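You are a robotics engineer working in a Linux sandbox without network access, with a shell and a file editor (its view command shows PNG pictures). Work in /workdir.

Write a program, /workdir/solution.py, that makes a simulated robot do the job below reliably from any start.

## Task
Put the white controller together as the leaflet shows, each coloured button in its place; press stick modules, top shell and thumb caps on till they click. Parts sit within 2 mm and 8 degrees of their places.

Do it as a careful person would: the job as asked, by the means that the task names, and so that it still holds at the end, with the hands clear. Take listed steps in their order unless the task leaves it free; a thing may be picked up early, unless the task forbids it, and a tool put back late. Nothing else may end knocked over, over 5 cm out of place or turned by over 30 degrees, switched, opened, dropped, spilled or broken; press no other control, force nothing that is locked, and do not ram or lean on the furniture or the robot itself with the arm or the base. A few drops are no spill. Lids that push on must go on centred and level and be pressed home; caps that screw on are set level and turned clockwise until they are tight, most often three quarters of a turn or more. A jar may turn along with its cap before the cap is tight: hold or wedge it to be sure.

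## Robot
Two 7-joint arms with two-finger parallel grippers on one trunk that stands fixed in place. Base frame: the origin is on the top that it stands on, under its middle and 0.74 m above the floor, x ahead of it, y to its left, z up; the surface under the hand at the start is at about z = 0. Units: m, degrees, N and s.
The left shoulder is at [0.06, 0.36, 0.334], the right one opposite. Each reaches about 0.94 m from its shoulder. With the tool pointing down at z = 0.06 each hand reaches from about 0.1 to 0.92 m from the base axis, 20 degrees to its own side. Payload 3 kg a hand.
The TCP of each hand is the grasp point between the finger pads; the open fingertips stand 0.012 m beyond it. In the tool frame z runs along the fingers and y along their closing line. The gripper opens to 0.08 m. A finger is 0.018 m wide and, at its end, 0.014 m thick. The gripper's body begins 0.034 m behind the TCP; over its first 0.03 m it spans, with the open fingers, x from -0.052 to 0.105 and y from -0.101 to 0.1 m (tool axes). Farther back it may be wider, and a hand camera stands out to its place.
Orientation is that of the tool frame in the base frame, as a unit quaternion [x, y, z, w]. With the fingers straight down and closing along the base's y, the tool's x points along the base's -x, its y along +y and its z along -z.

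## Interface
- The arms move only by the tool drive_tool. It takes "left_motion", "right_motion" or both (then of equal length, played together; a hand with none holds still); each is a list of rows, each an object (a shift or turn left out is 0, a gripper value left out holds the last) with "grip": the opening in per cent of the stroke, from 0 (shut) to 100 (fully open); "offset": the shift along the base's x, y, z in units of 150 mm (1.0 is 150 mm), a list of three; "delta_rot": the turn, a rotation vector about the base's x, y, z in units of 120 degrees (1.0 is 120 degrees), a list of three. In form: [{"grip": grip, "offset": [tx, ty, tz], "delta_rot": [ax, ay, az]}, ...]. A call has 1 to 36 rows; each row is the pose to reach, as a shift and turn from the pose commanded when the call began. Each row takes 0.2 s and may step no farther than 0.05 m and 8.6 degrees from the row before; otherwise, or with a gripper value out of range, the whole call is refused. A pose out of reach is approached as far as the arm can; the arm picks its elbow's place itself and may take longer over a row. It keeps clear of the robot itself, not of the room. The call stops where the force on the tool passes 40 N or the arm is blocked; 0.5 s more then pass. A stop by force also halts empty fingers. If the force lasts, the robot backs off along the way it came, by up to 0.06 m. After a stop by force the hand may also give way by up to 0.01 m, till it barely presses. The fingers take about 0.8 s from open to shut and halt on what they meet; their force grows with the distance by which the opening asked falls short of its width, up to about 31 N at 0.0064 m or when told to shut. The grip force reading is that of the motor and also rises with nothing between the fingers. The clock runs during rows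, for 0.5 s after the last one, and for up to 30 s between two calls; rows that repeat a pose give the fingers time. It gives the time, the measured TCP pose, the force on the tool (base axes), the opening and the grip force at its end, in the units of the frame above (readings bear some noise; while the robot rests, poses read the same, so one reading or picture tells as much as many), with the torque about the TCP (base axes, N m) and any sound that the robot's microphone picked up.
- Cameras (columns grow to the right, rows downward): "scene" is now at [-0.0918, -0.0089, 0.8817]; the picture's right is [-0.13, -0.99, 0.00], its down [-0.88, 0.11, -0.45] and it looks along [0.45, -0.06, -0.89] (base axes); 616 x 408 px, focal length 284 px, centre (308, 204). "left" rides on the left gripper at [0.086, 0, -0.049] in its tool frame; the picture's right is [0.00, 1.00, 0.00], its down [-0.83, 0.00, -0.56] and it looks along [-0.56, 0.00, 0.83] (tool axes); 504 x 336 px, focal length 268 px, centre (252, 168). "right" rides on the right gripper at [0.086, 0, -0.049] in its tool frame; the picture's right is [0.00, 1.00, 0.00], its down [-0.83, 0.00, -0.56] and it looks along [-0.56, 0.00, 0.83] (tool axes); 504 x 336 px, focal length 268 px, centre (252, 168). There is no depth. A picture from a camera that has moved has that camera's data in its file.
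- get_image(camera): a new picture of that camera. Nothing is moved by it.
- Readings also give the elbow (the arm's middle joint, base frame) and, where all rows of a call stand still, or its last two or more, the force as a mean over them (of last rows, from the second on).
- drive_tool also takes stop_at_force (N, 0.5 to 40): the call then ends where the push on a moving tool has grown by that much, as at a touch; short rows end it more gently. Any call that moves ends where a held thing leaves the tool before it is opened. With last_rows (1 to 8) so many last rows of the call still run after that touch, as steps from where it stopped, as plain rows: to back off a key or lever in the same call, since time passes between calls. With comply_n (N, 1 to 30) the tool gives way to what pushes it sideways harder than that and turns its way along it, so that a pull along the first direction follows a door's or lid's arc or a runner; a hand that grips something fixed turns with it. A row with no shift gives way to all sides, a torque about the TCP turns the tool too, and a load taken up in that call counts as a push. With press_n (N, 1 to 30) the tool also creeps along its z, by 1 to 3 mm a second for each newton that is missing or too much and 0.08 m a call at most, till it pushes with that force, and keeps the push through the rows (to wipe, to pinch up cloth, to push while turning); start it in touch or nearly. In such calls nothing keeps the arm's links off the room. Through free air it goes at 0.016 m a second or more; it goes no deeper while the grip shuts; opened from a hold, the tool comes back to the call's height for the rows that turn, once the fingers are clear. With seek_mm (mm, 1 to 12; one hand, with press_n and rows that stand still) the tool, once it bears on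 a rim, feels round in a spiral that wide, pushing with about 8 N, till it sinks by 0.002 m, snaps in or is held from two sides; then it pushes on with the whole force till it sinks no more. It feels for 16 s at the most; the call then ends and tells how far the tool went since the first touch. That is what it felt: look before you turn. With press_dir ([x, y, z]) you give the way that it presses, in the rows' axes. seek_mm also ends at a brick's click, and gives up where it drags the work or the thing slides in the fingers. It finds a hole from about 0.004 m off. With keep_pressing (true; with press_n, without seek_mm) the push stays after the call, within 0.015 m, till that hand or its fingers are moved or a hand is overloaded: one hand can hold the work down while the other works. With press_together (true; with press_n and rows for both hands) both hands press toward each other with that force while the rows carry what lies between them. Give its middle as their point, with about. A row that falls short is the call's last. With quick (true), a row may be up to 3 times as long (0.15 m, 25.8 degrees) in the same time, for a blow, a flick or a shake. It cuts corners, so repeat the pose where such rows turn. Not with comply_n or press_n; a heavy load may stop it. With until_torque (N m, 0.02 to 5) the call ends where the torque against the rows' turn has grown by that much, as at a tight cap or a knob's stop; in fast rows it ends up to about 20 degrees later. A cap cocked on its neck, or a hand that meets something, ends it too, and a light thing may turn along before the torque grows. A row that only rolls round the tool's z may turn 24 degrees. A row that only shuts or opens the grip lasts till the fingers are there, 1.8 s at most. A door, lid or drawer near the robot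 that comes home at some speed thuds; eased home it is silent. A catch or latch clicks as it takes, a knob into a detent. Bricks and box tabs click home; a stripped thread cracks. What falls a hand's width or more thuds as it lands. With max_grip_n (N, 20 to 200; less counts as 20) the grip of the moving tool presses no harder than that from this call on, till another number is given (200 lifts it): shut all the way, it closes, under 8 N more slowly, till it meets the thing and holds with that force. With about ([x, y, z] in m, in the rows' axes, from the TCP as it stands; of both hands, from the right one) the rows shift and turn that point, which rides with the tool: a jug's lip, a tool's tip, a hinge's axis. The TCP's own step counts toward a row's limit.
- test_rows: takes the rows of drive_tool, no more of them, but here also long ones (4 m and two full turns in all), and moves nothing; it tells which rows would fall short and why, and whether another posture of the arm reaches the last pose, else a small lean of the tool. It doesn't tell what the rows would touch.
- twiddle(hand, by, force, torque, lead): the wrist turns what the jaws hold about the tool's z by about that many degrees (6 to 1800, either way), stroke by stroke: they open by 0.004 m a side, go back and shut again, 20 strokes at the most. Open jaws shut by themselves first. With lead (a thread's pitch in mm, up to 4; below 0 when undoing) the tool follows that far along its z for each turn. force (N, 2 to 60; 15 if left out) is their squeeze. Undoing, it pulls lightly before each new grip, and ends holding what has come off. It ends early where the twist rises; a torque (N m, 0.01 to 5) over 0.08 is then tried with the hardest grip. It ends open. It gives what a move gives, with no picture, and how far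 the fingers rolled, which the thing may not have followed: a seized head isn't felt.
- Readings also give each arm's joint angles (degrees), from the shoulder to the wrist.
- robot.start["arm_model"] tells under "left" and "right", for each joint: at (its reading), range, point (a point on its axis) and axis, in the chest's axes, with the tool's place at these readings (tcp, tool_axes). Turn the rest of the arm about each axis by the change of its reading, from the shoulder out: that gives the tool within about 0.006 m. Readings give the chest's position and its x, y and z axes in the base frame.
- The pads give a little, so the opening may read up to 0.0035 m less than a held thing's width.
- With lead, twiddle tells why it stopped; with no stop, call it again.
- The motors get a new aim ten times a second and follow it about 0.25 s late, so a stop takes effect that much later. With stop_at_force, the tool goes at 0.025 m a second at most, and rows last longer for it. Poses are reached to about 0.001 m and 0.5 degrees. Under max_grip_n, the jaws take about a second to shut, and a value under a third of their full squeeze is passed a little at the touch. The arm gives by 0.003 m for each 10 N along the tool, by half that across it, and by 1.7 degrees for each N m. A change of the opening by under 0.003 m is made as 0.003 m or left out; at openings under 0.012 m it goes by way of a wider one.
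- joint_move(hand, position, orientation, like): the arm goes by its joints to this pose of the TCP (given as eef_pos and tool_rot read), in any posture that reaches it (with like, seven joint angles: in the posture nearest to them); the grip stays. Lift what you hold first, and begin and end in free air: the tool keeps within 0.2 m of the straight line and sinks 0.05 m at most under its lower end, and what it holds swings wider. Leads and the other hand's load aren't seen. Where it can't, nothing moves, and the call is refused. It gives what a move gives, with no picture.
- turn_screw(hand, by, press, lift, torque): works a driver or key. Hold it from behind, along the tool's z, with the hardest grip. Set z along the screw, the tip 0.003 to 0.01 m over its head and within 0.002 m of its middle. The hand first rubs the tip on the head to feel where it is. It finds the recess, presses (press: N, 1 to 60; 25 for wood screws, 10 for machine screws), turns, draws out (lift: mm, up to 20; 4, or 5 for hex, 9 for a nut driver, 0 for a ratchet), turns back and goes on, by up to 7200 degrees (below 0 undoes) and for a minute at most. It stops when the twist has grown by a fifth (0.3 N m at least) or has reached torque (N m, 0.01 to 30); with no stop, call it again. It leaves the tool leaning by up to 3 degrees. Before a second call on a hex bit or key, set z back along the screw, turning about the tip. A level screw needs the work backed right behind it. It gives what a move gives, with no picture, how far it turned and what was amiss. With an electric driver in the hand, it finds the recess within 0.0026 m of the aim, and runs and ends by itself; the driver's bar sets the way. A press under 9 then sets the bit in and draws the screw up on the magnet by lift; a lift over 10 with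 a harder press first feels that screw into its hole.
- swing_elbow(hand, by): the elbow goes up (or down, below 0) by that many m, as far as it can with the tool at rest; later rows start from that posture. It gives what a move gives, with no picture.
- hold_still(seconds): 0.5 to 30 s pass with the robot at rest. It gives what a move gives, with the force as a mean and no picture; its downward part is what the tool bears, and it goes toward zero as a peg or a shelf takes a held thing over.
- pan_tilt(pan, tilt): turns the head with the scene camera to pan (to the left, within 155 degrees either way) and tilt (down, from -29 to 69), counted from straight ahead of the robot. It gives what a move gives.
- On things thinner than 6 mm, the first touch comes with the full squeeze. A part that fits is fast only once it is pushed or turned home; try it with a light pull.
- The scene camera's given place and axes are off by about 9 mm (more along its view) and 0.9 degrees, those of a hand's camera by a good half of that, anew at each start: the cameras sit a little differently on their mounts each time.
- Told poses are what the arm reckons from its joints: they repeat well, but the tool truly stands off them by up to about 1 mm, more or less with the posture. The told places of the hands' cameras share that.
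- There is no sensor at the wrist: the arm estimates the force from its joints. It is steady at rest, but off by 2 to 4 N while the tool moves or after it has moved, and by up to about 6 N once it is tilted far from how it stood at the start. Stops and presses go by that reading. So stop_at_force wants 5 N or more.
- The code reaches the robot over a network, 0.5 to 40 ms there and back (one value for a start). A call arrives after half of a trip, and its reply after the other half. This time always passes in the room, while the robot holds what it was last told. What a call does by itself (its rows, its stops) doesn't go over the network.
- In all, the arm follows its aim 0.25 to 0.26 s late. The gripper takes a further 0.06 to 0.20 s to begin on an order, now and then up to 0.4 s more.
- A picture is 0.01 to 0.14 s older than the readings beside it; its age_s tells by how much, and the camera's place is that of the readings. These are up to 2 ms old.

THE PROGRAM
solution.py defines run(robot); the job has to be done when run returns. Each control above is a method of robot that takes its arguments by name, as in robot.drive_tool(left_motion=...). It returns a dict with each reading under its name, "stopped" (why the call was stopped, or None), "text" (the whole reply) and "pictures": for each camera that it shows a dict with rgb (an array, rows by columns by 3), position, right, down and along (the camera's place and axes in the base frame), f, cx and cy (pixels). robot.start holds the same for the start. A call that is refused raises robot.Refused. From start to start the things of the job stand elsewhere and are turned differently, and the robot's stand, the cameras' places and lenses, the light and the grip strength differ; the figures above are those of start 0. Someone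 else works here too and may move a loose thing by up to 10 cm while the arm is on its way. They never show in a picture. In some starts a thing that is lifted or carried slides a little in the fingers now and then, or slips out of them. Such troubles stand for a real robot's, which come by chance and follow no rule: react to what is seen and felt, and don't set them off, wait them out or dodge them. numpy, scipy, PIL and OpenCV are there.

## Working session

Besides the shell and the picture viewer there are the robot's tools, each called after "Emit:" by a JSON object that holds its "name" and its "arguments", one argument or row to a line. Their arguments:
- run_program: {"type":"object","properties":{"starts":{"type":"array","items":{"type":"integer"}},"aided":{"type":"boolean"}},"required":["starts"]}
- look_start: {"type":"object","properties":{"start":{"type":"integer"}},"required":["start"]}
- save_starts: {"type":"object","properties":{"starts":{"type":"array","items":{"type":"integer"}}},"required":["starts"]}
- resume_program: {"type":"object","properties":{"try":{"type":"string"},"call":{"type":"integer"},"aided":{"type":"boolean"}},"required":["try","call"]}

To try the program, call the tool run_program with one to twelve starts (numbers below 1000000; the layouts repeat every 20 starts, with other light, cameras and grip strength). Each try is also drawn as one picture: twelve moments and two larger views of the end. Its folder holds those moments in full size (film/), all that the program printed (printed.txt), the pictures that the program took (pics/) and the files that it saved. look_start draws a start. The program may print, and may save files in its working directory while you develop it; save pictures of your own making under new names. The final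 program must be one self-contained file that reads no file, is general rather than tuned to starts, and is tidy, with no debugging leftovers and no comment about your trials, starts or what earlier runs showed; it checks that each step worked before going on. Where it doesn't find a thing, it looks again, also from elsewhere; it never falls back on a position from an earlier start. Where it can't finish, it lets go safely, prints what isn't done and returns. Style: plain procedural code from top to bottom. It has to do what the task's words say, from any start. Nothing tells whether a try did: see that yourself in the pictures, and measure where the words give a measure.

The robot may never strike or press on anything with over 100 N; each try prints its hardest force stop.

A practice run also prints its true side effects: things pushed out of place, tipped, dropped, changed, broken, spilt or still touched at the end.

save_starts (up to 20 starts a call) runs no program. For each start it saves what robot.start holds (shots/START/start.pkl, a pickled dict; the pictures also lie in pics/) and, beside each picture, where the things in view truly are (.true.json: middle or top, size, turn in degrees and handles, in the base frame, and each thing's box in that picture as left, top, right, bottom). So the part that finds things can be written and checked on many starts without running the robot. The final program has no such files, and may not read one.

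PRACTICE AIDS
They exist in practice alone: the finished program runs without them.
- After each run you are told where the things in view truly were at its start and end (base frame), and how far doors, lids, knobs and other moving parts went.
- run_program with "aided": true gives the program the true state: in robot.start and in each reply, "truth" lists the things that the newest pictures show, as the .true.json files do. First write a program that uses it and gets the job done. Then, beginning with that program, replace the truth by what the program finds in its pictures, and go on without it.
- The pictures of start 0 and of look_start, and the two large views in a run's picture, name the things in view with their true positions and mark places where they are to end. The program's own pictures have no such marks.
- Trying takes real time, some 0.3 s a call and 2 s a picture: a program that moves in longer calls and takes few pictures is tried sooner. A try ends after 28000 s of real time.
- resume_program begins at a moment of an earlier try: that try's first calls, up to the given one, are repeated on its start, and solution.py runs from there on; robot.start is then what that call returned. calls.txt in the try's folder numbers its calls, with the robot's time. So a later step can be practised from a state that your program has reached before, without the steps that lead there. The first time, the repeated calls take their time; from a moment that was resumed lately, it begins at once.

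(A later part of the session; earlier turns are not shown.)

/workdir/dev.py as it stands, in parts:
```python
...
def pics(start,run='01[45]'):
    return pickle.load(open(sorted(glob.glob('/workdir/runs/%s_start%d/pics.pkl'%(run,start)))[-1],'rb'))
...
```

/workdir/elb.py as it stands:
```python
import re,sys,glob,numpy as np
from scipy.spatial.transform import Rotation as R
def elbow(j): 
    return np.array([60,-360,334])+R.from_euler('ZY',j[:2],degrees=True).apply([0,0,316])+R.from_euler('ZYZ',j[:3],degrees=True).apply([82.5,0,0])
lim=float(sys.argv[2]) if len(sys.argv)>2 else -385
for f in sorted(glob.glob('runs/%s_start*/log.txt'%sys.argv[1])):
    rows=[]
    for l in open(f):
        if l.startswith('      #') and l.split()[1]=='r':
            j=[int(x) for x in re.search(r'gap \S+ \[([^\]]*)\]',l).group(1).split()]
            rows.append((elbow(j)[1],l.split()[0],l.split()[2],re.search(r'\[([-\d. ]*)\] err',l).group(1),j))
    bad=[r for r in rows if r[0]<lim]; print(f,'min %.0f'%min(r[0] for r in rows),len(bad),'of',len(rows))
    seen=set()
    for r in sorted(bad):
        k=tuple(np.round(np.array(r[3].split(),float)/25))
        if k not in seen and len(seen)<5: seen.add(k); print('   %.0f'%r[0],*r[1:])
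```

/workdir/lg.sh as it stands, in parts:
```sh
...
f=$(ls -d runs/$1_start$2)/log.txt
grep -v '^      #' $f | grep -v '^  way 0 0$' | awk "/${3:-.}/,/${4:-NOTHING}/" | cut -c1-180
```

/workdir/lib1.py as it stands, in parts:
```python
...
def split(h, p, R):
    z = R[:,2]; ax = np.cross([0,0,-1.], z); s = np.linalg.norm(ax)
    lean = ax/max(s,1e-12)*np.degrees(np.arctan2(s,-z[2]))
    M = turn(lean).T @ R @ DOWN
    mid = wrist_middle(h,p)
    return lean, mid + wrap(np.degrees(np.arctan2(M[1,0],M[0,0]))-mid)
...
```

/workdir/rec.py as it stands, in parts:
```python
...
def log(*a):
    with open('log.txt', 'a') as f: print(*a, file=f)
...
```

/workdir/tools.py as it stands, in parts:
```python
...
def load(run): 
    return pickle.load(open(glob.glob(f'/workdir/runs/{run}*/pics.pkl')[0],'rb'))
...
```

Emit:
{"name": "run_program", "arguments": {
  "starts": [20,22,23,24,25,26,27,29,30,31,38,39],
  "aided": true
}}

```text
start 20: the program ran to its end; ended at 1062 s after 704 calls; force stops 1, the hardest at 42 N; side effects: none; picture: runs/025_start20/film.png
truly, at the start (base frame, m): rumble motor middle [0.468, 0.047, 0.019], turned 63.0 degrees; controller battery middle [0.454, -0.05, 0.011], turned -166.0 degrees; controller board middle [0.272, 0.227, 0.011], turned 129.0 degrees; button pad middle [0.482, -0.224, 0.009], turned -94.0 degrees; orange button middle [0.456, -0.118, 0.016], turned -124.0 degrees; direction pad middle [0.196, -0.236, 0.009], turned -86.0 degrees; top shell middle [0.397, 0.21, 0.016], turned -90.0 degrees; controller leaflet middle [0.614, 0.053, 0.133], turned -87.0 degrees; work tray middle [0.345, 0.03, 0.008], turned -90.0 degrees; lower shell middle [0.316, 0.03, 0.017], turned -90.0 degrees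; seal tester lid middle [0.95, -0.291, 0.282], turned to -0.0 degrees (shut 0.0, open 100.0)
truly, at the end (base frame, m): controller board middle [0.339, 0.031, 0.022], turned -89.0 degrees; button pad middle [0.343, -0.011, 0.026], turned 1.0 degrees; teal button middle [0.343, 0.002, 0.033], turned -33.0 degrees; direction pad middle [0.341, 0.073, 0.032], turned 1.0 degrees; stick module middle [0.326, 0.016, 0.034], turned 91.0 degrees; stick module middle [0.325, 0.046, 0.034], turned 91.0 degrees; top shell middle [0.316, 0.03, 0.029], turned -89.0 degrees; thumb cap middle [0.325, 0.046, 0.046], turned 81.0 degrees; thumb cap middle [0.326, 0.016, 0.046], turned -86.0 degrees; seal tester lid middle [0.95, -0.291, 0.282], turned to -0.0 degrees (shut 0.0, open 100.0); seal tester middle [0.95, -0.296, 0.197], turned -180.0 degrees
truly, parts that move: seal tester lid turns from 0 (shut) to 100 (open) degrees: -0 at the start, -0 to -0 on the way, -0 at the end

start 22: the program ran to its end; ended at 826 s after 599 calls; force stops 0; side effects: none; picture: runs/025_start22/film.png
truly, at the start (base frame, m): rumble motor middle [0.45, -0.109, 0.019], turned -173.0 degrees; rumble motor middle [0.44, -0.036, 0.019], turned -70.0 degrees; controller battery middle [0.373, -0.112, 0.011], turned -90.0 degrees; controller board middle [0.273, 0.21, 0.011], turned -90.0 degrees; button pad middle [0.487, -0.226, 0.007], turned 36.0 degrees; teal button middle [0.483, -0.092, 0.009], turned 76.0 degrees; direction pad middle [0.417, -0.295, 0.009], turned 23.0 degrees; stick module middle [0.313, -0.1, 0.018], turned -90.0 degrees; stick module middle [0.313, -0.15, 0.018], turned -90.0 degrees; top shell middle [0.398, 0.21, 0.016],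 turned -90.0 degrees; thumb cap middle [0.257, -0.1, 0.014], turned -90.0 degrees; thumb cap middle [0.257, -0.15, 0.014], turned -90.0 degrees; controller leaflet middle [0.609, 0.046, 0.133], turned -90.0 degrees; work tray middle [0.345, 0.03, 0.008], turned -90.0 degrees; lower shell middle [0.316, 0.03, 0.017], turned -90.0 degrees; seal tester lid middle [0.95, -0.291, 0.282], turned to -0.0 degrees (shut 0.0, open 100.0)
truly, at the end (base frame, m): button pad middle [0.342, -0.013, 0.026], turned 1.0 degrees; yellow button middle [0.354, -0.012, 0.033], turned -33.0 degrees; teal button middle [0.341, 0.0, 0.033], turned 45.0 degrees; direction pad middle [0.342, 0.071, 0.032], turned 0.0 degrees; stick module middle [0.325, 0.044, 0.034], turned -91.0 degrees; stick module middle [0.325, 0.014, 0.034], turned -90.0 degrees; top shell middle [0.315, 0.029, 0.029], turned -90.0 degrees; thumb cap middle [0.325, 0.044, 0.046], turned -90.0 degrees; thumb cap middle [0.325, 0.014, 0.046], turned -75.0 degrees; seal tester lid middle [0.95, -0.291, 0.282], turned to -0.0 degrees (shut 0.0, open 100.0); seal tester middle [0.95, -0.296, 0.197], turned -180.0 degrees
truly, parts that move: seal tester lid turns from 0 (shut) to 100 (open) degrees: -0 at the start, -0 to -0 on the way, -0 at the end

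start 23: the program ran to its end; ended at 718 s after 491 calls; force stops 0; side effects: none; picture: runs/025_start23/film.png
truly, at the start (base frame, m): rumble motor middle [0.401, 0.06, 0.019], turned 18.0 degrees; controller battery middle [0.39, -0.149, 0.011], turned 25.0 degrees; controller board middle [0.295, 0.221, 0.011], turned -78.0 degrees; button pad middle [0.281, -0.248, 0.008], turned -35.0 degrees; direction pad middle [0.457, -0.272, 0.009], turned 82.0 degrees; top shell middle [0.398, 0.21, 0.016], turned -90.0 degrees; controller leaflet middle [0.599, 0.065, 0.133], turned -92.0 degrees; seal tester lid middle [0.95, -0.291, 0.282], turned to -0.0 degrees (shut 0.0, open 100.0); seal tester middle [0.95, -0.296, 0.197], turned -180.0 degrees; phone middle [0.95, 0.0, 0.145], turned 87.0 degrees; work tray middle [0.345, 0.03, 0.008], turned -90.0 degrees; lower shell middle [0.316, 0.03, 0.017], turned -90.0 degrees
truly, at the end (base frame, m): controller board middle [0.339, 0.031, 0.022], turned -89.0 degrees; button pad middle [0.342, -0.011, 0.026], turned -90.0 degrees; teal button middle [0.342, 0.001, 0.033], turned 122.0 degrees; direction pad middle [0.342, 0.073, 0.032], turned 91.0 degrees; stick module middle [0.325, 0.016, 0.034], turned 0.0 degrees; stick module middle [0.325, 0.046, 0.034], turned -90.0 degrees; top shell middle [0.316, 0.03, 0.029], turned -89.0 degrees; thumb cap middle [0.325, 0.046, 0.046], turned -89.0 degrees; thumb cap middle [0.325, 0.016, 0.046], turned -103.0 degrees; seal tester lid middle [0.95, -0.291, 0.282], turned to -0.0 degrees (shut 0.0, open 100.0); seal tester middle [0.95, -0.296, 0.197], turned -180.0 degrees
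truly, parts that move: seal tester lid turns from 0 (shut) to 100 (open) degrees: -0 at the start, -0 to -0 on the way, -0 at the end

start 24: the program ran to its end; ended at 831 s after 563 calls; force stops 0; side effects: none; picture: runs/025_start24/film.png
truly, at the start (base frame, m): rumble motor middle [0.499, -0.018, 0.01], turned -98.0 degrees; controller battery middle [0.393, -0.096, 0.011], turned -36.0 degrees; controller board middle [0.259, 0.149, 0.011], turned -3.0 degrees; button pad middle [0.362, -0.225, 0.01], turned 29.0 degrees; orange button middle [0.486, 0.233, 0.009], turned -161.0 degrees; direction pad middle [0.485, -0.192, 0.013], turned 178.0 degrees; top shell middle [0.397, 0.21, 0.016], turned -90.0 degrees; controller leaflet middle [0.608, 0.016, 0.133], turned -90.0 degrees; seal tester lid middle [0.95, -0.291, 0.282], turned to -0.0 degrees (shut 0.0, open 100.0); work tray middle [0.345, 0.03, 0.008], turned -90.0 degrees; lower shell middle [0.316, 0.03, 0.017], turned -90.0 degrees; seal tester middle [0.95, -0.296, 0.197], turned -180.0 degrees
truly, at the end (base frame, m): controller board middle [0.339, 0.031, 0.022], turned -91.0 degrees; button pad middle [0.342, -0.011, 0.026], turned -1.0 degrees; teal button middle [0.342, 0.002, 0.033], turned -145.0 degrees; direction pad middle [0.343, 0.073, 0.032], turned 89.0 degrees; stick module middle [0.326, 0.046, 0.034], turned 89.0 degrees; stick module middle [0.325, 0.016, 0.034], turned 0.0 degrees; top shell middle [0.316, 0.031, 0.029], turned -90.0 degrees; thumb cap middle [0.326, 0.046, 0.046], turned 77.0 degrees; thumb cap middle [0.325, 0.016, 0.046], turned 102.0 degrees; seal tester lid middle [0.95, -0.291, 0.282], turned to -0.0 degrees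 (shut 0.0, open 100.0); seal tester middle [0.95, -0.296, 0.197], turned -180.0 degrees; controller leaflet middle [0.608, 0.016, 0.133], turned -90.0 degrees
truly, parts that move: seal tester lid turns from 0 (shut) to 100 (open) degrees: -0 at the start, -0 to -0 on the way, -0 at the end

start 25: the program ran to its end; ended at 941 s after 642 calls; force stops 1, the hardest at 40 N; side effects: none; picture: runs/025_start25/film.png
truly, at the start (base frame, m): rumble motor middle [0.488, -0.027, 0.012], turned -112.0 degrees; rumble motor middle [0.473, 0.055, 0.019], turned -139.0 degrees; controller battery middle [0.373, -0.112, 0.011], turned -90.0 degrees; controller board middle [0.273, 0.21, 0.011], turned -90.0 degrees; button pad middle [0.279, -0.212, 0.01], turned 123.0 degrees; direction pad middle [0.3, -0.321, 0.009], turned -3.0 degrees; stick module middle [0.313, -0.1, 0.018], turned -90.0 degrees; stick module middle [0.288, -0.137, 0.015], turned 136.0 degrees; top shell middle [0.398, 0.21, 0.016], turned -90.0 degrees; thumb cap middle [0.257, -0.1, 0.014], turned -90.0 degrees; seal tester power switch middle [0.855, -0.156, 0.198], turned to -12.0 degrees (shut -12.0, open 12.0); seal tester test button middle [0.9, -0.157, 0.198], slid to -0.0 (shut 0.0, open 0.003); controller leaflet middle [0.618, 0.034, 0.133], turned -89.0 degrees; seal tester middle [0.95, -0.296, 0.197], turned -180.0 degrees; work tray middle [0.345, 0.03, 0.008], turned -90.0 degrees; lower shell middle [0.316, 0.03, 0.017], turned -90.0 degrees
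truly, at the end (base frame, m): yellow button middle [0.355, -0.013, 0.033], turned 80.0 degrees; purple button middle [0.342, -0.025, 0.033], turned -169.0 degrees; teal button middle [0.342, 0.0, 0.033], turned -9.0 degrees; direction pad middle [0.342, 0.071, 0.032], turned 0.0 degrees; stick module middle [0.325, 0.044, 0.034], turned -90.0 degrees; stick module middle [0.326, 0.014, 0.034], turned -89.0 degrees; top shell middle [0.316, 0.03, 0.029], turned -91.0 degrees; thumb cap middle [0.325, 0.044, 0.046], turned -2.0 degrees; thumb cap middle [0.326, 0.014, 0.046], turned -31.0 degrees; seal tester lid middle [0.95, -0.291, 0.282], turned to -0.0 degrees (shut 0.0, open 100.0); seal tester middle [0.95, -0.296, 0.197], turned -180.0 degrees
truly, parts that move: seal tester power switch turns from -12 (shut) to 12 (open) degrees: -12 at the start, -12 to -12 on the way, -12 at the end; seal tester test button slides from 0 (shut) to 3 (open) mm: -0 at the start, -0 to -0 on the way, -0 at the end; seal tester lid turns from 0 (shut) to 100 (open) degrees: -0 at the start, -0 to -0 on the way, -0 at the end

start 26: the program ran to its end; ended at 921 s after 621 calls; force stops 0; side effects: none; picture: runs/025_start26/film.png
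truly, at the start (base frame, m): rumble motor middle [0.426, 0.088, 0.019], turned 107.0 degrees; rumble motor middle [0.504, -0.016, 0.01], turned -94.0 degrees; controller battery middle [0.373, -0.112, 0.011], turned -90.0 degrees; controller board middle [0.273, 0.21, 0.011], turned -90.0 degrees; button pad middle [0.223, -0.289, 0.003], turned -150.0 degrees; yellow button middle [0.489, 0.229, 0.009], turned -21.0 degrees; purple button middle [0.467, -0.07, 0.016], turned -123.0 degrees; teal button middle [0.464, -0.126, 0.016], turned -141.0 degrees; direction pad middle [0.163, -0.251, 0.009], turned 176.0 degrees; top shell middle [0.397, 0.21, 0.016], turned -90.0 degrees; controller leaflet middle [0.616, -0.013, 0.133], turned -91.0 degrees; work tray middle [0.345, 0.03, 0.008], turned -90.0 degrees; lower shell middle [0.316, 0.03, 0.017], turned -90.0 degrees; seal tester lid middle [0.95, -0.291, 0.282], turned to -0.0 degrees (shut 0.0, open 100.0); seal tester middle [0.95, -0.296, 0.197], turned -180.0 degrees
truly, at the end (base frame, m): teal button middle [0.342, 0.001, 0.033], turned -144.0 degrees; direction pad middle [0.342, 0.072, 0.032], turned -90.0 degrees; stick module middle [0.325, 0.045, 0.034], turned 1.0 degrees; stick module middle [0.325, 0.015, 0.034], turned 90.0 degrees; top shell middle [0.316, 0.03, 0.029], turned -90.0 degrees; thumb cap middle [0.325, 0.045, 0.046], turned -91.0 degrees; thumb cap middle [0.325, 0.015, 0.046], turned -75.0 degrees; seal tester lid middle [0.95, -0.291, 0.282], turned to -0.0 degrees (shut 0.0, open 100.0); seal tester middle [0.95, -0.296, 0.197], turned -180.0 degrees; controller leaflet middle [0.616, -0.013, 0.133], turned -91.0 degrees
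truly, parts that move: seal tester lid turns from 0 (shut) to 100 (open) degrees: -0 at the start, -0 to -0 on the way, -0 at the end

start 27: the program ran to its end; ended at 687 s after 479 calls; force stops 0; side effects: none; picture: runs/025_start27/film.png
truly, at the start (base frame, m): rumble motor middle [0.435, -0.156, 0.019], turned -4.0 degrees; rumble motor middle [0.486, -0.135, 0.012], turned 176.0 degrees; controller battery middle [0.373, -0.112, 0.011], turned -90.0 degrees; controller board middle [0.267, 0.191, 0.011], turned 52.0 degrees; button pad middle [0.399, -0.208, 0.01], turned -157.0 degrees; orange button middle [0.486, -0.049, 0.009], turned 24.0 degrees; direction pad middle [0.308, -0.251, 0.013], turned 114.0 degrees; top shell middle [0.398, 0.21, 0.016], turned -90.0 degrees; controller leaflet middle [0.615, -0.006, 0.133], turned -88.0 degrees; seal tester power switch middle [0.855, -0.156, 0.198], turned to -12.0 degrees (shut -12.0, open 12.0); work tray middle [0.345, 0.03, 0.008], turned -90.0 degrees; seal tester lid middle [0.95, -0.291, 0.282], turned to -0.0 degrees (shut 0.0, open 100.0); lower shell middle [0.316, 0.03, 0.017], turned -90.0 degrees
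truly, at the end (base frame, m): button pad middle [0.342, -0.012, 0.026], turned 179.0 degrees; yellow button middle [0.354, -0.012, 0.033], turned -166.0 degrees; teal button middle [0.342, 0.001, 0.033], turned 5.0 degrees; direction pad middle [0.343, 0.072, 0.032], turned 89.0 degrees; stick module middle [0.326, 0.045, 0.034], turned -91.0 degrees; stick module middle [0.325, 0.015, 0.034], turned -91.0 degrees; top shell middle [0.316, 0.03, 0.029], turned -90.0 degrees; thumb cap middle [0.326, 0.045, 0.046], turned -178.0 degrees; thumb cap middle [0.325, 0.015, 0.046], turned -89.0 degrees; seal tester lid middle [0.95, -0.291, 0.282], turned to -0.0 degrees (shut 0.0, open 100.0); seal tester middle [0.95, -0.296, 0.197], turned -180.0 degrees; controller leaflet middle [0.615, -0.006, 0.133], turned -88.0 degrees
truly, parts that move: seal tester power switch turns from -12 (shut) to 12 (open) degrees: -12 at the start, -12 to -12 on the way, -12 at the end; seal tester lid turns from 0 (shut) to 100 (open) degrees: -0 at the start, -0 to -0 on the way, -0 at the end

start 29: the program ran to its end; ended at 811 s after 528 calls; force stops 0; side effects: none; picture: runs/025_start29/film.png
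truly, at the start (base frame, m): rumble motor middle [0.411, 0.103, 0.019], turned -50.0 degrees; rumble motor middle [0.454, -0.123, 0.019], turned 92.0 degrees; controller battery middle [0.373, -0.112, 0.011], turned -90.0 degrees; controller board middle [0.273, 0.21, 0.011], turned -90.0 degrees; button pad middle [0.264, -0.331, 0.003], turned 14.0 degrees; yellow button middle [0.416, 0.037, 0.016], turned -58.0 degrees; purple button middle [0.489, -0.034, 0.009], turned -122.0 degrees; orange button middle [0.483, -0.161, 0.009], turned -105.0 degrees; teal button middle [0.473, 0.06, 0.016], turned 45.0 degrees; direction pad middle [0.385, -0.213, 0.016], turned -20.0 degrees; top shell middle [0.405, 0.213, 0.016], turned 12.0 degrees; controller leaflet middle [0.61, 0.03, 0.133], turned -90.0 degrees; work tray middle [0.345, 0.03, 0.008], turned -90.0 degrees; lower shell middle [0.316, 0.03, 0.017], turned -90.0 degrees
truly, at the end (base frame, m): teal button middle [0.342, 0.0, 0.033], turned 32.0 degrees; direction pad middle [0.343, 0.072, 0.032], turned 0.0 degrees; stick module middle [0.326, 0.045, 0.034], turned -90.0 degrees; stick module middle [0.326, 0.015, 0.034], turned -1.0 degrees; top shell middle [0.316, 0.03, 0.029], turned -90.0 degrees; thumb cap middle [0.326, 0.045, 0.046], turned 174.0 degrees; thumb cap middle [0.326, 0.015, 0.046], turned 27.0 degrees; seal tester lid middle [0.95, -0.291, 0.282], turned to -0.0 degrees (shut 0.0, open 100.0); seal tester middle [0.95, -0.296, 0.197], turned -180.0 degrees
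truly, parts that move: seal tester lid turns from 0 (shut) to 100 (open) degrees: -0 at the start, -0 to -0 on the way, -0 at the end

start 30: the program ran to its end; ended at 800 s after 525 calls; force stops 0; side effects: none; picture: runs/025_start30/film.png
truly, at the start (base frame, m): rumble motor middle [0.47, -0.041, 0.019], turned 1.0 degrees; rumble motor middle [0.498, 0.015, 0.01], turned 88.0 degrees; controller battery middle [0.409, -0.15, 0.011], turned -118.0 degrees; controller board middle [0.262, 0.212, 0.011], turned 78.0 degrees; button pad middle [0.449, -0.279, 0.003], turned -110.0 degrees; direction pad middle [0.374, -0.324, 0.009], turned 89.0 degrees; top shell middle [0.398, 0.21, 0.016], turned -90.0 degrees; controller leaflet middle [0.621, 0.038, 0.133], turned -91.0 degrees; work tray middle [0.345, 0.03, 0.008], turned -90.0 degrees; seal tester lid middle [0.95, -0.291, 0.282], turned to -0.0 degrees (shut 0.0, open 100.0); lower shell middle [0.316, 0.03, 0.017], turned -90.0 degrees; seal tester middle [0.95, -0.296, 0.197], turned -180.0 degrees; phone middle [0.95, 0.0, 0.145], turned 87.0 degrees
truly, at the end (base frame, m): controller board middle [0.339, 0.031, 0.022], turned -90.0 degrees; teal button middle [0.342, 0.001, 0.033], turned -136.0 degrees; direction pad middle [0.343, 0.072, 0.032], turned 90.0 degrees; stick module middle [0.326, 0.046, 0.034], turned -91.0 degrees; stick module middle [0.326, 0.016, 0.034], turned 90.0 degrees; top shell middle [0.316, 0.03, 0.029], turned -90.0 degrees; thumb cap middle [0.326, 0.046, 0.046], turned -92.0 degrees; thumb cap middle [0.326, 0.016, 0.046], turned 54.0 degrees; seal tester lid middle [0.95, -0.291, 0.282], turned to -0.0 degrees (shut 0.0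, open 100.0); seal tester middle [0.95, -0.296, 0.197], turned -180.0 degrees
truly, parts that move: seal tester lid turns from 0 (shut) to 100 (open) degrees: -0 at the start, -0 to -0 on the way, -0 at the end

start 31: the program ran to its end; ended at 729 s after 498 calls; force stops 0; side effects: none; picture: runs/025_start31/film.png
truly, at the start (base frame, m): controller battery middle [0.395, -0.043, 0.011], turned 16.0 degrees; controller board middle [0.225, 0.2, 0.011], turned 59.0 degrees; button pad middle [0.158, -0.276, 0.003], turned -96.0 degrees; direction pad middle [0.384, -0.312, 0.009], turned 110.0 degrees; top shell middle [0.381, 0.205, 0.016], turned -84.0 degrees; seal tester power switch middle [0.805, -0.155, 0.198], turned to -12.0 degrees (shut -12.0, open 12.0); controller leaflet middle [0.569, 0.035, 0.133], turned -89.0 degrees; seal tester lid middle [0.9, -0.291, 0.282], turned to -0.0 degrees (shut 0.0, open 100.0); seal tester middle [0.9, -0.296, 0.197], turned -180.0 degrees; phone middle [0.9, 0.0, 0.145], turned 87.0 degrees
truly, at the end (base frame, m): controller board middle [0.288, 0.03, 0.022], turned -90.0 degrees; button pad middle [0.292, -0.012, 0.026], turned -91.0 degrees; teal button middle [0.292, 0.001, 0.033], turned 164.0 degrees; direction pad middle [0.292, 0.073, 0.032], turned 90.0 degrees; stick module middle [0.275, 0.045, 0.034], turned 0.0 degrees; stick module middle [0.275, 0.015, 0.034], turned 0.0 degrees; top shell middle [0.265, 0.03, 0.029], turned -89.0 degrees; thumb cap middle [0.275, 0.045, 0.046], turned -93.0 degrees; thumb cap middle [0.275, 0.015, 0.046], turned -60.0 degrees; seal tester lid middle [0.9, -0.291, 0.282], turned to -0.0 degrees (shut 0.0, open 100.0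); seal tester middle [0.9, -0.296, 0.197], turned -180.0 degrees
truly, parts that move: seal tester power switch turns from -12 (shut) to 12 (open) degrees: -12 at the start, -12 to -12 on the way, -12 at the end; seal tester lid turns from 0 (shut) to 100 (open) degrees: -0 at the start, -0 to -0 on the way, -0 at the end

start 38: the program ran to its end; ended at 1119 s after 731 calls; force stops 0; side effects: none; picture: runs/025_start38/film.png
truly, at the start (base frame, m): controller battery middle [0.334, -0.114, 0.011], turned 164.0 degrees; controller board middle [0.233, 0.214, 0.011], turned 109.0 degrees; button pad middle [0.397, -0.23, 0.01], turned -100.0 degrees; direction pad middle [0.276, -0.245, 0.015], turned 52.0 degrees; top shell middle [0.348, 0.21, 0.016], turned -90.0 degrees; controller leaflet middle [0.56, 0.03, 0.133], turned -90.0 degrees; seal tester power switch middle [0.805, -0.156, 0.198], turned to -12.0 degrees (shut -12.0, open 12.0); seal tester test button middle [0.85, -0.157, 0.198], slid to -0.0 (shut 0.0, open 0.003); seal tester middle [0.9, -0.296, 0.197], turned -180.0 degrees; work tray middle [0.295, 0.03, 0.008], turned -90.0 degrees; lower shell middle [0.266, 0.03, 0.017], turned -90.0 degrees; phone middle [0.9, 0.0, 0.145], turned 87.0 degrees
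truly, at the end (base frame, m): controller board middle [0.288, 0.029, 0.022], turned -90.0 degrees; teal button middle [0.292, -0.001, 0.033], turned 5.0 degrees; direction pad middle [0.292, 0.071, 0.032], turned 180.0 degrees; stick module middle [0.275, 0.014, 0.034], turned 91.0 degrees; stick module middle [0.275, 0.044, 0.034], turned -90.0 degrees; top shell middle [0.266, 0.029, 0.029], turned -90.0 degrees; thumb cap middle [0.275, 0.044, 0.046], turned -93.0 degrees; thumb cap middle [0.275, 0.014, 0.046], turned -60.0 degrees; seal tester lid middle [0.9, -0.291, 0.282], turned to -0.0 degrees (shut 0.0, open 100.0); seal tester middle [0.9, -0.296, 0.197], turned -180.0 degrees
truly, parts that move: seal tester power switch turns from -12 (shut) to 12 (open) degrees: -12 at the start, -12 to -12 on the way, -12 at the end; seal tester test button slides from 0 (shut) to 3 (open) mm: -0 at the start, -0 to -0 on the way, -0 at the end; seal tester lid turns from 0 (shut) to 100 (open) degrees: -0 at the start, -0 to -0 on the way, -0 at the end

start 39: the program ran to its end; ended at 942 s after 594 calls; force stops 0; side effects: none; picture: runs/025_start39/film.png
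truly, at the start (base frame, m): controller battery middle [0.407, 0.097, 0.011], turned 164.0 degrees; controller board middle [0.209, 0.186, 0.011], turned -87.0 degrees; button pad middle [0.283, -0.28, 0.003], turned -17.0 degrees; direction pad middle [0.18, -0.196, 0.016], turned -102.0 degrees; top shell middle [0.348, 0.21, 0.016], turned -90.0 degrees; controller leaflet middle [0.567, 0.013, 0.133], turned -90.0 degrees; seal tester lid middle [0.9, -0.291, 0.282], turned to -0.0 degrees (shut 0.0, open 100.0); seal tester middle [0.9, -0.296, 0.197], turned -180.0 degrees; phone middle [0.9, 0.0, 0.145], turned 87.0 degrees; work tray middle [0.295, 0.03, 0.008], turned -90.0 degrees; brush top drawer middle [0.93, -0.115, -0.014], slid to 0.0 (shut 0.0, open 0.38)
truly, at the end (base frame, m): controller board middle [0.289, 0.031, 0.022], turned -91.0 degrees; button pad middle [0.291, -0.011, 0.026], turned -1.0 degrees; teal button middle [0.292, 0.002, 0.033], turned 158.0 degrees; direction pad middle [0.292, 0.073, 0.032], turned -91.0 degrees; stick module middle [0.275, 0.016, 0.034], turned 89.0 degrees; stick module middle [0.275, 0.046, 0.034], turned -1.0 degrees; top shell middle [0.266, 0.03, 0.029], turned -90.0 degrees; thumb cap middle [0.275, 0.046, 0.046], turned -91.0 degrees; thumb cap middle [0.275, 0.016, 0.046], turned -62.0 degrees; seal tester lid middle [0.9, -0.291, 0.282], turned to -0.0 degrees (shut 0.0, open 100.0); seal tester middle [0.9, -0.296, 0.197], turned -180.0 degrees; controller leaflet middle [0.567, 0.013, 0.133], turned -90.0 degrees
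truly, parts that move: seal tester lid turns from 0 (shut) to 100 (open) degrees: -0 at the start, -0 to -0 on the way, -0 at the end; brush top drawer slides from 0 (shut) to 380 (open) mm: 0 at the start, 0 to 0 on the way, 0 at the end
```

```bash
cd /workdir; cat > audit.py <<'E'
import pickle,glob,sys,re,numpy as np
wrap=lambda a,p=360:(a+p/2)%p-p/2
SEATS={'controller battery':[(0,-3)],'rumble motor':[(-58.5,-48),(58.5,-48)],'controller board':[(0,0.22)],'stick module':[(-15,-13),(15,-13)],'direction pad':[(-42,4)],'button pad':[(42,4)],
 'teal button':[(29.5,4)],'yellow button':[(42,16.5)],'purple button':[(54.5,4)],'orange button':[(42,-8.5)],'thumb cap':[(-15,-13),(15,-13)]}
PER={'controller battery':180,'rumble motor':360,'controller board':360,'stick module':90,'direction pad':90,'button pad':90}
for d in sorted(glob.glob('runs/%s_start*'%sys.argv[1]),key=lambda d:int(d.split('start')[1])):
    if len(sys.argv)>2 and d.split('start')[1] not in sys.argv[2:]: continue
    try: L=open(d+'/log.txt').read().splitlines()
    except FileNotFoundError: print(d,'no log'); continue
    step=None; notes=[]; snaps={}; n=0; touches=0
    for l in L:
        if l.startswith('STEP'): n+=1; step=l[5:].split(' t=')[0]; touches=0; hover=0
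        tag=lambda s:notes.append('%s:%s'%(step,s))
        if "'snap" in l and l.split()[2] in('drive',): snaps[n,step]=1
        for k in ('GRASP FAILED','LOST','SLID','NO PLAN','STUCK','HARDEST','swing refused'):
            if k in l: tag(k if k!='HARDEST' else l.strip())
        if l.startswith('      #') and l.split()[2]=='touch':
            touches+=1
            if touches==2 or touches==4 or touches==8: tag('touch%d'%touches)
        if l.startswith('  SEEK'): tag('seek'+re.sub(r'\s+',' ',l[6:]))
        if l.startswith('  seen') and float(l.split('score')[1])<0.4: tag('seen '+l.split('score')[1])
        if l.startswith('  found lower') or (l.startswith('  assembly') and float(l.split()[1])<0.3): tag('assembly lost')
        if re.search(r"'heard': '(?!snap)",l) and l.split()[2] in('drive','swing'): tag(re.search(r"'heard': '([^']*)",l).group(1))
        if l.startswith('      #') and "'stopped'" in l and (l.split()[2]=='swing' or l.split()[2]=='drive' and '{\'stop_at' not in l and 'press_n' not in l): tag('BUMP '+l.split()[0])
    surveys=sum(1 for a,b in zip(['']+L,L) if b.startswith('  found') and not a.startswith('  found'))
    print(d[5:],'snaps',len(snaps),'surveys',surveys,'|','; '.join(notes))
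    P=pickle.load(open(d+'/pics.pkl','rb')); last={}; shell=None
    for p in P:
        for t in p['truth'] or []:
            if t['name']=='lower shell': shell=t
        for t in p['truth'] or []:
            if t['name'] in SEATS and shell and not any(h is not None for *_,h in p['things'] if _[0] in t['name']):
                a=np.radians(shell['yaw']); R=np.array([[np.cos(a),-np.sin(a)],[np.sin(a),np.cos(a)]])
                uv=R.T@(1000*(np.array(t['centre'][:2])-shell['centre'][:2]))+(0,-22.3)
                for k,s in enumerate(SEATS[t['name']]):
                    if np.linalg.norm(uv-s)<7: last[t['name'],k]=(uv-s,1000*t['centre'][2],wrap(t['yaw']-shell['yaw'],PER.get(t['name'],1)),t['tilt'])
    if last: print('     ',' '.join('%s(%.0f,%.0f z%.0f y%.0f t%d)'%(k[0].split()[-1 if 'button' not in k[0][-6:] else 0][:4],*v[0],v[1],v[2],v[3]) for k,v in last.items() if np.linalg.norm(v[0])>1.7 or abs(v[2])>2.5 or v[3]>2 or 'motor' in k[0]),len(last))
E
python audit.py 025 | cut -c1-700; python elb.py 025 | grep -v "^   " | tr '\n' ' ' | sed 's/runs.025_//g;s/.log.txt//g'
```

```text
025_start20 snaps 5 surveys 5 | motor:SLID; board:BUMP #212; module:BUMP #291; module:SLID; module:seen  0.18; cap:BUMP #628; cap:LOST
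      moto(-1,-0 z22 y-1 t0) moto(0,1 z22 y1 t0) 13
025_start22 snaps 5 surveys 2 | teal button:touch2; teal button:touch4; teal button:touch8; yellow button:touch2; purple button:seen  0.04; orange button:touch2; orange button:touch4; orange button:touch8
      moto(1,1 z22 y1 t0) moto(0,-0 z22 y1 t0) 13
025_start23 snaps 5 surveys 2 | battery:seek [-0.22 -0.88 0.6 ]; board:NO PLAN; direction pad:seek [-2.53 -2.27 -1.05]; direction pad:touch2; direction pad:seek [-3.43 1.23 -1.05]; direction pad:seek [0.57 2.83 1.85]; direction pad:touch4
      moto(0,1 z22 y-5 t0) moto(0,-0 z22 y0 t0) 13
025_start24 snaps 5 surveys 2 | motor:HARDEST 43 N; motor:BUMP #139; motor:BUMP #140; motor:BUMP #141; motor:seen  0.28; motor:seen  0.21; motor:SLID
      moto(1,-0 z22 y0 t0) moto(0,-0 z22 y0 t0) 12
025_start25 snaps 5 surveys 4 | motor:seek [ 2.43 0.47 -1.14]; board:BUMP #148; board:GRASP FAILED; module:seen  0.37; orange button:seen  0.38; orange button:touch2; orange button:SLID; orange button:touch4; orange button:pop; cap:SLID
      moto(-0,-0 z22 y-2 t0) moto(-1,-0 z22 y-9 t0) 13
025_start26 snaps 5 surveys 3 | module:BUMP #231; module:LOST; direction pad:seek [ 0.02 -2.59 1.9 ]; direction pad:SLID; direction pad:touch2
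      moto(-1,-0 z22 y-1 t0) moto(-1,-1 z22 y-1 t0) 13
025_start27 snaps 5 surveys 2 | yellow button:touch2; purple button:seen  0.07
      moto(-0,-0 z22 y-1 t0) moto(-1,-0 z22 y1 t0) 13
025_start29 snaps 5 surveys 3 | motor:seen  0.03; board:NO PLAN; direction pad:seek [-2.26 -0.29 -0.7 ]; purple button:touch2; purple button:touch4; cap:touch2; cap:touch4
      moto(-0,1 z22 y-1 t0) moto(-1,-0 z22 y2 t0) 12
025_start30 snaps 5 surveys 2 | motor:SLID; purple button:SLID
      moto(1,1 z22 y0 t0) moto(0,-0 z22 y8 t0) 13
025_start31 snaps 5 surveys 1 | 
      moto(-0,-0 z22 y1 t0) moto(-1,1 z22 y1 t0) 12
025_start38 snaps 5 surveys 4 | direction pad:SLID; teal button:touch2; teal button:touch4; teal button:touch8; teal button:SLID; teal button:SLID
      moto(-0,1 z22 y-3 t0) moto(-0,-0 z22 y0 t0) 12
025_start39 snaps 5 surveys 2 | motor:seen  0.36; motor:seek [-0.26 -1.28 -0.3 ]; board:seen  0.38; module:seen  0.38; teal button:SLID; purple button:seen  0.04; orange button:touch2
      moto(-0,1 z22 y-3 t0) moto(-1,1 z22 y2 t0) purp(-2,-1 z33 y0 t0) 12
start20 min -437 2 of 216 start22 min -377 0 of 145 start23 min -374 0 of 119 start24 min -426 7 of 138 start25 min -375 0 of 250 start26 min -375 0 of 185 start27 min -375 0 of 209 start29 min -378 0 of 105 start30 min -377 0 of 239 start31 min -387 1 of 138 start38 min -375 0 of 272 start39 min -377 0 of 223 
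```

```bash
cd /workdir; cat > rg.sh <<'E'
#!/bin/bash
# rg.sh run start from_call to_call
awk -v a=$3 -v b=$4 '/^      #/{n=substr($1,2)+0} n>=a && n<=b' runs/$1_start$2/log.txt | grep -v '^  way 0 0$' | sed "s/{'stop_at_force': \([0-9]*\)}/s\1/; s/^      //; s/'stopped': 'stopped in r'/STOP/; s/  */ /g" | cut -c1-${5:-190}
E
chmod +x rg.sh; ./rg.sh 025 24 125 152; python elb.py 025 | grep -A5 "start2[04]/" | cut -c1-120
```

```text
#125 r drive [ 419.6 -133.4 35.7] err [-0.3 0.1 -0.3] F [1.4, -0.6, -1.0] gap 28.6 [ -4 23 30 149 4 12 -100] 
#126 r drive [ 420. -134.2 50.9] err [ 0.1 -0.7 -0.1] F [1.1, 1.2, -0.9] gap 28.6 [ -6 20 33 150 6 14 -100] 
 plan motor right move [ 417.4 -128.04 22.73 -0. 51. 0. 120.1 ] 30
#127 r drive [ 388.4 -133.8 129.5] err [ 0.6 -0.3 -0.5] F [1.8, -0.5, 0.7] gap 28.6 [ 0 -1 34 157 2 24 -87] 
#128 r swing [ 388.3 -133.8 130.4] err [ 0.5 -0.3 0.4] F [0.8, -0.9, -0.1] gap 28.6 [ 22 -1 13 157 1 24 -86] 
#129 r drive [397.4 -93.4 78. ] err [0.1 0. 0.2] F [1.2, -0.7, -1.7] gap 28.6 [ 40 24 14 133 -58 67 -21] 
#131 r drive [ 417.4 -128.4 49.9] err [-0. -0.4 0.1] F [2.3, -0.9, -1.7] gap 28.6 [ 37 27 11 135 -63 62 -19] 
 seen motor [ 417.53 -128.56 16.57] moved [-0.5 0.56 -0.43] tilt 90.9 yaw -60 score 0.47
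 plan motor right move [ 416.9 -127.48 22.26 -0. 51. 0. 120.28] 30
#133 r drive [ 416.8 -127.5 49.9] err [-0.1 -0. 0.1] F [2.4, -0.9, -2.0] gap 28.6 [ 37 27 11 135 -63 62 -19] 
#134 r drive s8 [ 417. -127.4 27.3] err [0.1 0.1 0. ] F [1.5, 0.8, 0.2] gap 28.6 [ 38 30 10 133 -65 62 -17] 
#135 r drive s8 [ 416.9 -127.7 22.1] err [ 0. -0.2 -0.2] F [1.8, -1.0, 0.1] gap 28.6 [ 38 31 10 133 -65 62 -16] 
#136 r drive [ 417. -127.6 22.2] err [ 0.1 -0.1 -0.1] F [1.8, -1.0, 0.3] gap 18.7 [ 38 31 10 133 -65 62 -16] 
 taken 0.56 [ 0.07 0.04 -0.03] gap 18.7
#138 r drive [ 416.9 -127.5 32.3] err [ 0. -0. 0.] F [1.2, -0.6, -1.5] gap 18.7 [ 38 30 10 133 -64 62 -17] 
 put down [ 420.24 -154.2 22.98 0. -32. 0. 120. ] tilt 7.893364387361557
 HARDEST 43 N
#139 r drive [ 419.5 -150.1 67.3] err [-0.7 4.1 32.3] F [0.0, -1.9, -1.2] gap 18.7 [ -37 27 56 150 12 21 -116] {STOP, 'the right forearm leant ': '', 'hardest press of base, t': '43 N'}
 put down [ 400.26 -134.19 22.98 0. -32. 0. 120. ] tilt 7.893364387361557
#140 r drive [ 408.2 -141.2 66.4] err [ 7.9 -7. 31.4] F [0.7, -1.3, -0.9] gap 18.7 [ -39 29 58 151 14 20 -116] {STOP, 'the right forearm leant ': ''}
 put down [ 421.98 -192.43 22.98 0. -32. 0. 150. ] tilt 7.893364387361557
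#141 r drive [ 409.2 -144.1 67. ] err [-12.8 48.3 32. ] F [0.8, -0.9, -1.6] gap 18.7 [ -39 28 58 150 12 23 -118] {STOP, 'the right forearm leant ': ''}
#142 r drive s7 [ 410.5 -143.9 63.2] err [ 1.3 0.2 38.5] F [1.1, -0.7, -0.2] gap 18.7 [ -38 29 56 150 11 22 -118] {STOP, 'the right forearm leant ': ''}
#143 r drive [ 410.4 -143.8 63.2] err [-0.1 0.1 0. ] F [1.2, -0.8, 0.0] gap 27.7 [ -38 29 56 150 11 22 -118] {'the right forearm leant ': ''}
#144 r drive [ 410.5 -144.5 74.9] err [ 0. -0.6 -0.3] F [1.4, 0.4, -2.3] gap 27.7 [ -40 27 59 150 12 24 -118] {'the right forearm leant ': ''}
#145 r drive [ 410.3 -144.8 89.2] err [-0.2 -0.9 -1. ] F [1.5, -1.7, -1.2] gap 27.7 [ -44 25 64 151 14 26 -118] 
 plan motor right direct [ 408.91 -141.3 30.23 0. 0. 0. 123.38] 30
#146 r drive [ 388.3 -144.5 129.1] err [ 0.5 -0.6 -0.9] F [-0.1, 0.4, -2.1] gap 30.8 [-37 -6 73 158 13 25 -99] 
#147 r swing [ 387.7 -143.9 129.7] err [-0.1 -0. -0.3] F [1.0, 1.3, 0.9] gap 30.8 [ 25 -2 9 158 1 24 -91] 
#148 r drive [ 386.7 -107.4 78.9] err [-0.2 0.5 0.2] F [0.8, -0.3, 0.9] gap 30.8 [ 27 10 9 153 -6 17 -82] 
#150 r drive [ 409.1 -141.8 50.9] err [ 0.2 -0.5 0.2] F [1.8, 1.2, 0.1] gap 30.8 [ 24 16 6 152 -8 12 -86] 
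 seen motor [ 418.14 -145.75 16.8 ] moved [ 9.23 -4.45 -2.18] tilt 91.4 yaw -60 score 0.28
 plan motor right move [ 418.52 -146.4 22.89 0. 39. 0. 120.04] 30
#152 r drive [ 418.8 -146. 53.2] err [0.3 0.4 0.3] F [2.8, -0.7, -1.1] gap 30.8 [ 64 22 -22 142 -52 40 -30] 
runs/025_start20/log.txt min -437 2 of 216
   -437 #291 drive  283.2 -111.7   74.9 [-48, 30, 76, 167, 16, 10, -114]
runs/025_start22/log.txt min -377 0 of 145
runs/025_start23/log.txt min -374 0 of 119
runs/025_start24/log.txt min -426 7 of 138
   -426 #140 drive  408.2 -141.2   66.4 [-39, 29, 58, 151, 14, 20, -116]
   -422 #145 drive  410.3 -144.8   89.2 [-44, 25, 64, 151, 14, 26, -118]
   -416 #139 drive  419.5 -150.1   67.3 [-37, 27, 56, 150, 12, 21, -116]
runs/025_start25/log.txt min -375 0 of 250
runs/025_start26/log.txt min -375 0 of 185
```

```bash
cd /workdir; ./rg.sh 025 20 205 214; echo; ./rg.sh 025 20 286 296; echo; ./rg.sh 025 20 624 630; echo; ./rg.sh 025 25 143 153; echo;  ./rg.sh 025 26 226 233
```

```text
#206 r drive [273.3 226.3 33.3] err [-0.2 0. 0.1] F [2.5, -1.4, 1.5] gap 56.1 [ 62 40 8 109 -10 32 -54] 
#207 r drive s8 [273.5 226.3 24.8] err [ 0. 0. -0.5] F [2.6, -1.1, 1.9] gap 56.1 [ 62 41 8 108 -10 31 -53] 
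#208 r drive s8 [273.6 226.7 19.3] err [0.1 0.4 0.5] F [2.5, -0.9, 2.9] gap 56.1 [ 62 42 8 108 -10 31 -53] 
#209 r drive [273.7 226.8 19.3] err [0.2 0.5 0.5] F [2.6, -0.8, 3.8] gap 45.2 [ 62 42 8 108 -10 31 -54] 
 taken 0.49 [-0.09 -0.33 -0.07] gap 45.2
#211 r drive [273.5 226.1 29.1] err [ 0. -0.2 0.3] F [2.6, -0.2, 1.0] gap 45.2 [ 62 40 8 109 -10 31 -54] 
 put down [274.31 229.97 19.94 0. 0. 0. 240. ] tilt 1.9090959104164224e-06
#212 r drive [273.5 226. 54.8] err [-0.8 -4. 22.9] F [3.6, -1.2, 0.5] gap 38.8 [ 60 37 10 110 -11 34 -58] {STOP}
#213 r drive [273.5 226. 54.7] err [ 0. 0. -0.1] F [3.7, -1.1, 0.5] gap 54.7 [ 60 37 10 110 -11 34 -58] 
#214 r drive [273.4 226. 66.5] err [-0.1 0. -0.3] F [3.0, 0.1, 0.9] gap 54.7 [ 60 36 10 110 -10 35 -58] 

#287 r drive [337.4 50.8 45.1] err [ 0.1 -0.3 -0.2] F [2.1, -1.0, 0.8] gap 60.2 [ 54 24 2 137 -2 19 -33] 
 assembly 0.41 [ 0.94 0.24 -0.19] 0.37
 CHECK board 0.54 [-0.18 -0.23 -0.34] [0.11 0.4 0.16] False 0.54 0.36
STEP module t=475
 plan module right move [ 301.46 -138.85 22.5 0. -32. 0. 125.37] 26
#289 r drive [ 278. -106.1 74.8] err [-0.3 0.1 0.4] F [2.7, -2.1, 2.9] gap 26.2 [ -46 30 76 167 16 10 -113] 
#291 r drive [ 283.2 -111.7 74.9] err [-18.3 27.1 28.5] F [3.1, -2.3, 3.3] gap 26.2 [ -48 30 76 167 16 10 -114] {STOP, 'the right forearm leant ': ''}
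 plan module left move [ 301.46 -138.85 22.1 0. 51. 0. -54.63] 26
#292 r drive [313.7 -77.2 130. ] err [-0.3 0.2 0. ] F [1.9, -0.7, 0.3] gap 79.9 [-79 6 125 160 -13 25 -68] {'the right forearm leant ': ''}
#293 r swing [313.8 -77.6 130. ] err [-0.2 -0.2 0. ] F [2.2, -1.2, -0.7] gap 79.9 [ 46 -4 2 160 0 24 -77] 
#294 r drive [374.8 -9.5 200.2] err [-0.1 0.2 0.2] F [2.6, -0.7, 1.1] gap 79.9 [ 45 -1 3 142 0 39 -78] 
#295 r swing [ 640.2 -269.3 420.3] err [0.2 0.7 0.3] F [2.7, -0.2, -0.7] gap 79.9 [ 10 5 -1 100 0 76 -36] 
#296 r drive [ 640.1 -270.5 419.9] err [ 0.1 -0.5 -0.1] F [2.6, -0.3, -0.7] gap 79.9 [ 10 4 -1 100 0 76 -37] 

#624 r drive s8 [310.9 135.7 25.1] err [-0. -0.1 -0. ] F [3.0, 0.2, 0.4] gap 28.6 [ 63 33 0 124 1 23 -27] 
#625 r drive [310.9 135.8 25.6] err [-0. -0. 0.5] F [3.6, -0.2, 1.0] gap 13.3 [ 63 33 0 124 1 23 -27] 
 taken 0.10 [ 2.58 -0.18 0.02] gap 13.3
#627 r drive [310.5 135.8 34.9] err [-0.4 -0. -0.2] F [2.7, -1.2, 0.0] gap 13.3 [ 63 32 0 124 0 24 -27] 
#628 r drive [310.6 135.1 70. ] err [-11.6 49.1 -33. ] F [2.8, -1.0, -1.5] gap 10.5 [ 63 27 0 126 0 28 -26] {STOP}
 LOST
#629 r drive [310.7 135.3 70.1] err [0.1 0.2 0.1] F [2.5, -1.1, -1.2] gap 28.6 [ 63 27 0 126 0 28 -26] 
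#630 r drive [310.7 135.3 82.1] err [0.1 0.2 0.1] F [2.4, -0.7, -0.7] gap 28.6 [ 63 25 0 126 0 29 -26] 

#143 r drive s8 [273.5 229.2 24. ] err [ 0.3 -0.5 -1. ] F [-0.4, -0.1, 1.2] gap 56.8 [ 53 43 17 107 -21 33 -6] 
#144 r drive s8 [273.5 230.5 25.8] err [ 0.6 0.4 -0.2] F [-0.6, 0.3, 0.3] gap 56.8 [ 53 43 17 107 -21 33 -6] 
#145 r drive s8 [272.5 229.7 24.7] err [-0.1 0.2 -0.7] F [-0.7, 0.3, 0.9] gap 56.8 [ 53 43 17 107 -21 33 -6] 
#146 r drive s8 [272.7 229.7 24.9] err [-0.4 0.2 -0.7] F [-0.9, 0.2, 0.9] gap 56.8 [ 53 43 17 107 -21 33 -6] 
#147 r drive s8 [273. 229.8 19.1] err [-0.1 0.3 0. ] F [-0.8, -0.5, 4.5] gap 56.7 [ 54 44 16 107 -21 33 -6] 
#148 r drive [273.2 229.5 19.2] err [ 0.1 -0. 0.1] F [-1.2, -1.8, 2.3] gap 52.6 [ 54 44 16 107 -21 33 -6] {STOP}
 GRASP FAILED [ 0.02 -0.16 -0.78] 52.6
#149 r drive [273.1 229.5 19.3] err [-0.1 0. 0.1] F [-1.4, -0.7, 0.8] gap 56.6 [ 54 44 16 107 -21 33 -6] 
#150 r drive [272.7 229.5 31.2] err [-0.5 0. 0. ] F [-0.5, 0.6, -0.1] gap 56.7 [ 53 42 17 108 -21 34 -6] 
#151 r drive [272.8 229.4 200.1] err [-0.4 -0.1 0.1] F [-0.7, -0.4, 0.7] gap 79.7 [ 48 24 24 109 -12 50 -12] 
#152 r swing [ 349.5 -229.9 191. ] err [-0.5 -0.1 0.2] F [0.4, 1.8, 2.2] gap 79.7 [ 36 -15 0 158 -28 60 -35] 
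#153 r drive [ 349.5 -230. 191. ] err [-0.5 -0.2 0.2] F [0.6, 1.4, 2.3] gap 79.7 [ 36 -15 0 158 -28 60 -35] 

#226 l drive s8 [ 343.2 -111.9 30.8] err [-0.4 -0.2 0.2] F [1.9, 0.1, 1.9] gap 27.0 [ 57 32 2 125 -3 23 -149] 
#227 l drive s8 [ 343. -112.2 25.9] err [-0.6 -0.5 0.3] F [2.1, -1.1, 1.6] gap 27.0 [ 57 33 2 125 -3 23 -149] 
#228 l drive [ 343. -112.2 25.8] err [-0.6 -0.5 0.2] F [2.0, -1.0, 1.4] gap 14.8 [ 57 33 2 125 -3 23 -149] 
 taken 0.53 [-0.72 0.17 -0.01] gap 14.8
#230 l drive [ 342.9 -111.3 35.2] err [-0.7 0.4 -0.4] F [0.6, -0.9, 0.8] gap 14.8 [ 56 31 2 125 -3 24 -149] 
#231 l drive [322.7 -58.6 69.3] err [ 38. -103.1 -15.1] F [0.7, -1.1, 1.2] gap 0.0 [ 56 20 1 138 -2 22 -140] {STOP}
 LOST
#232 l drive [322.7 -58.5 69.2] err [ 0. 0.1 -0.1] F [1.0, -0.5, 1.4] gap 26.1 [ 56 20 1 138 -2 22 -140] 
#233 l drive [322.3 -58.6 81. ] err [-0.4 0. -0.3] F [1.2, -0.9, -0.5] gap 26.1 [ 56 18 2 138 -2 23 -140] 
```

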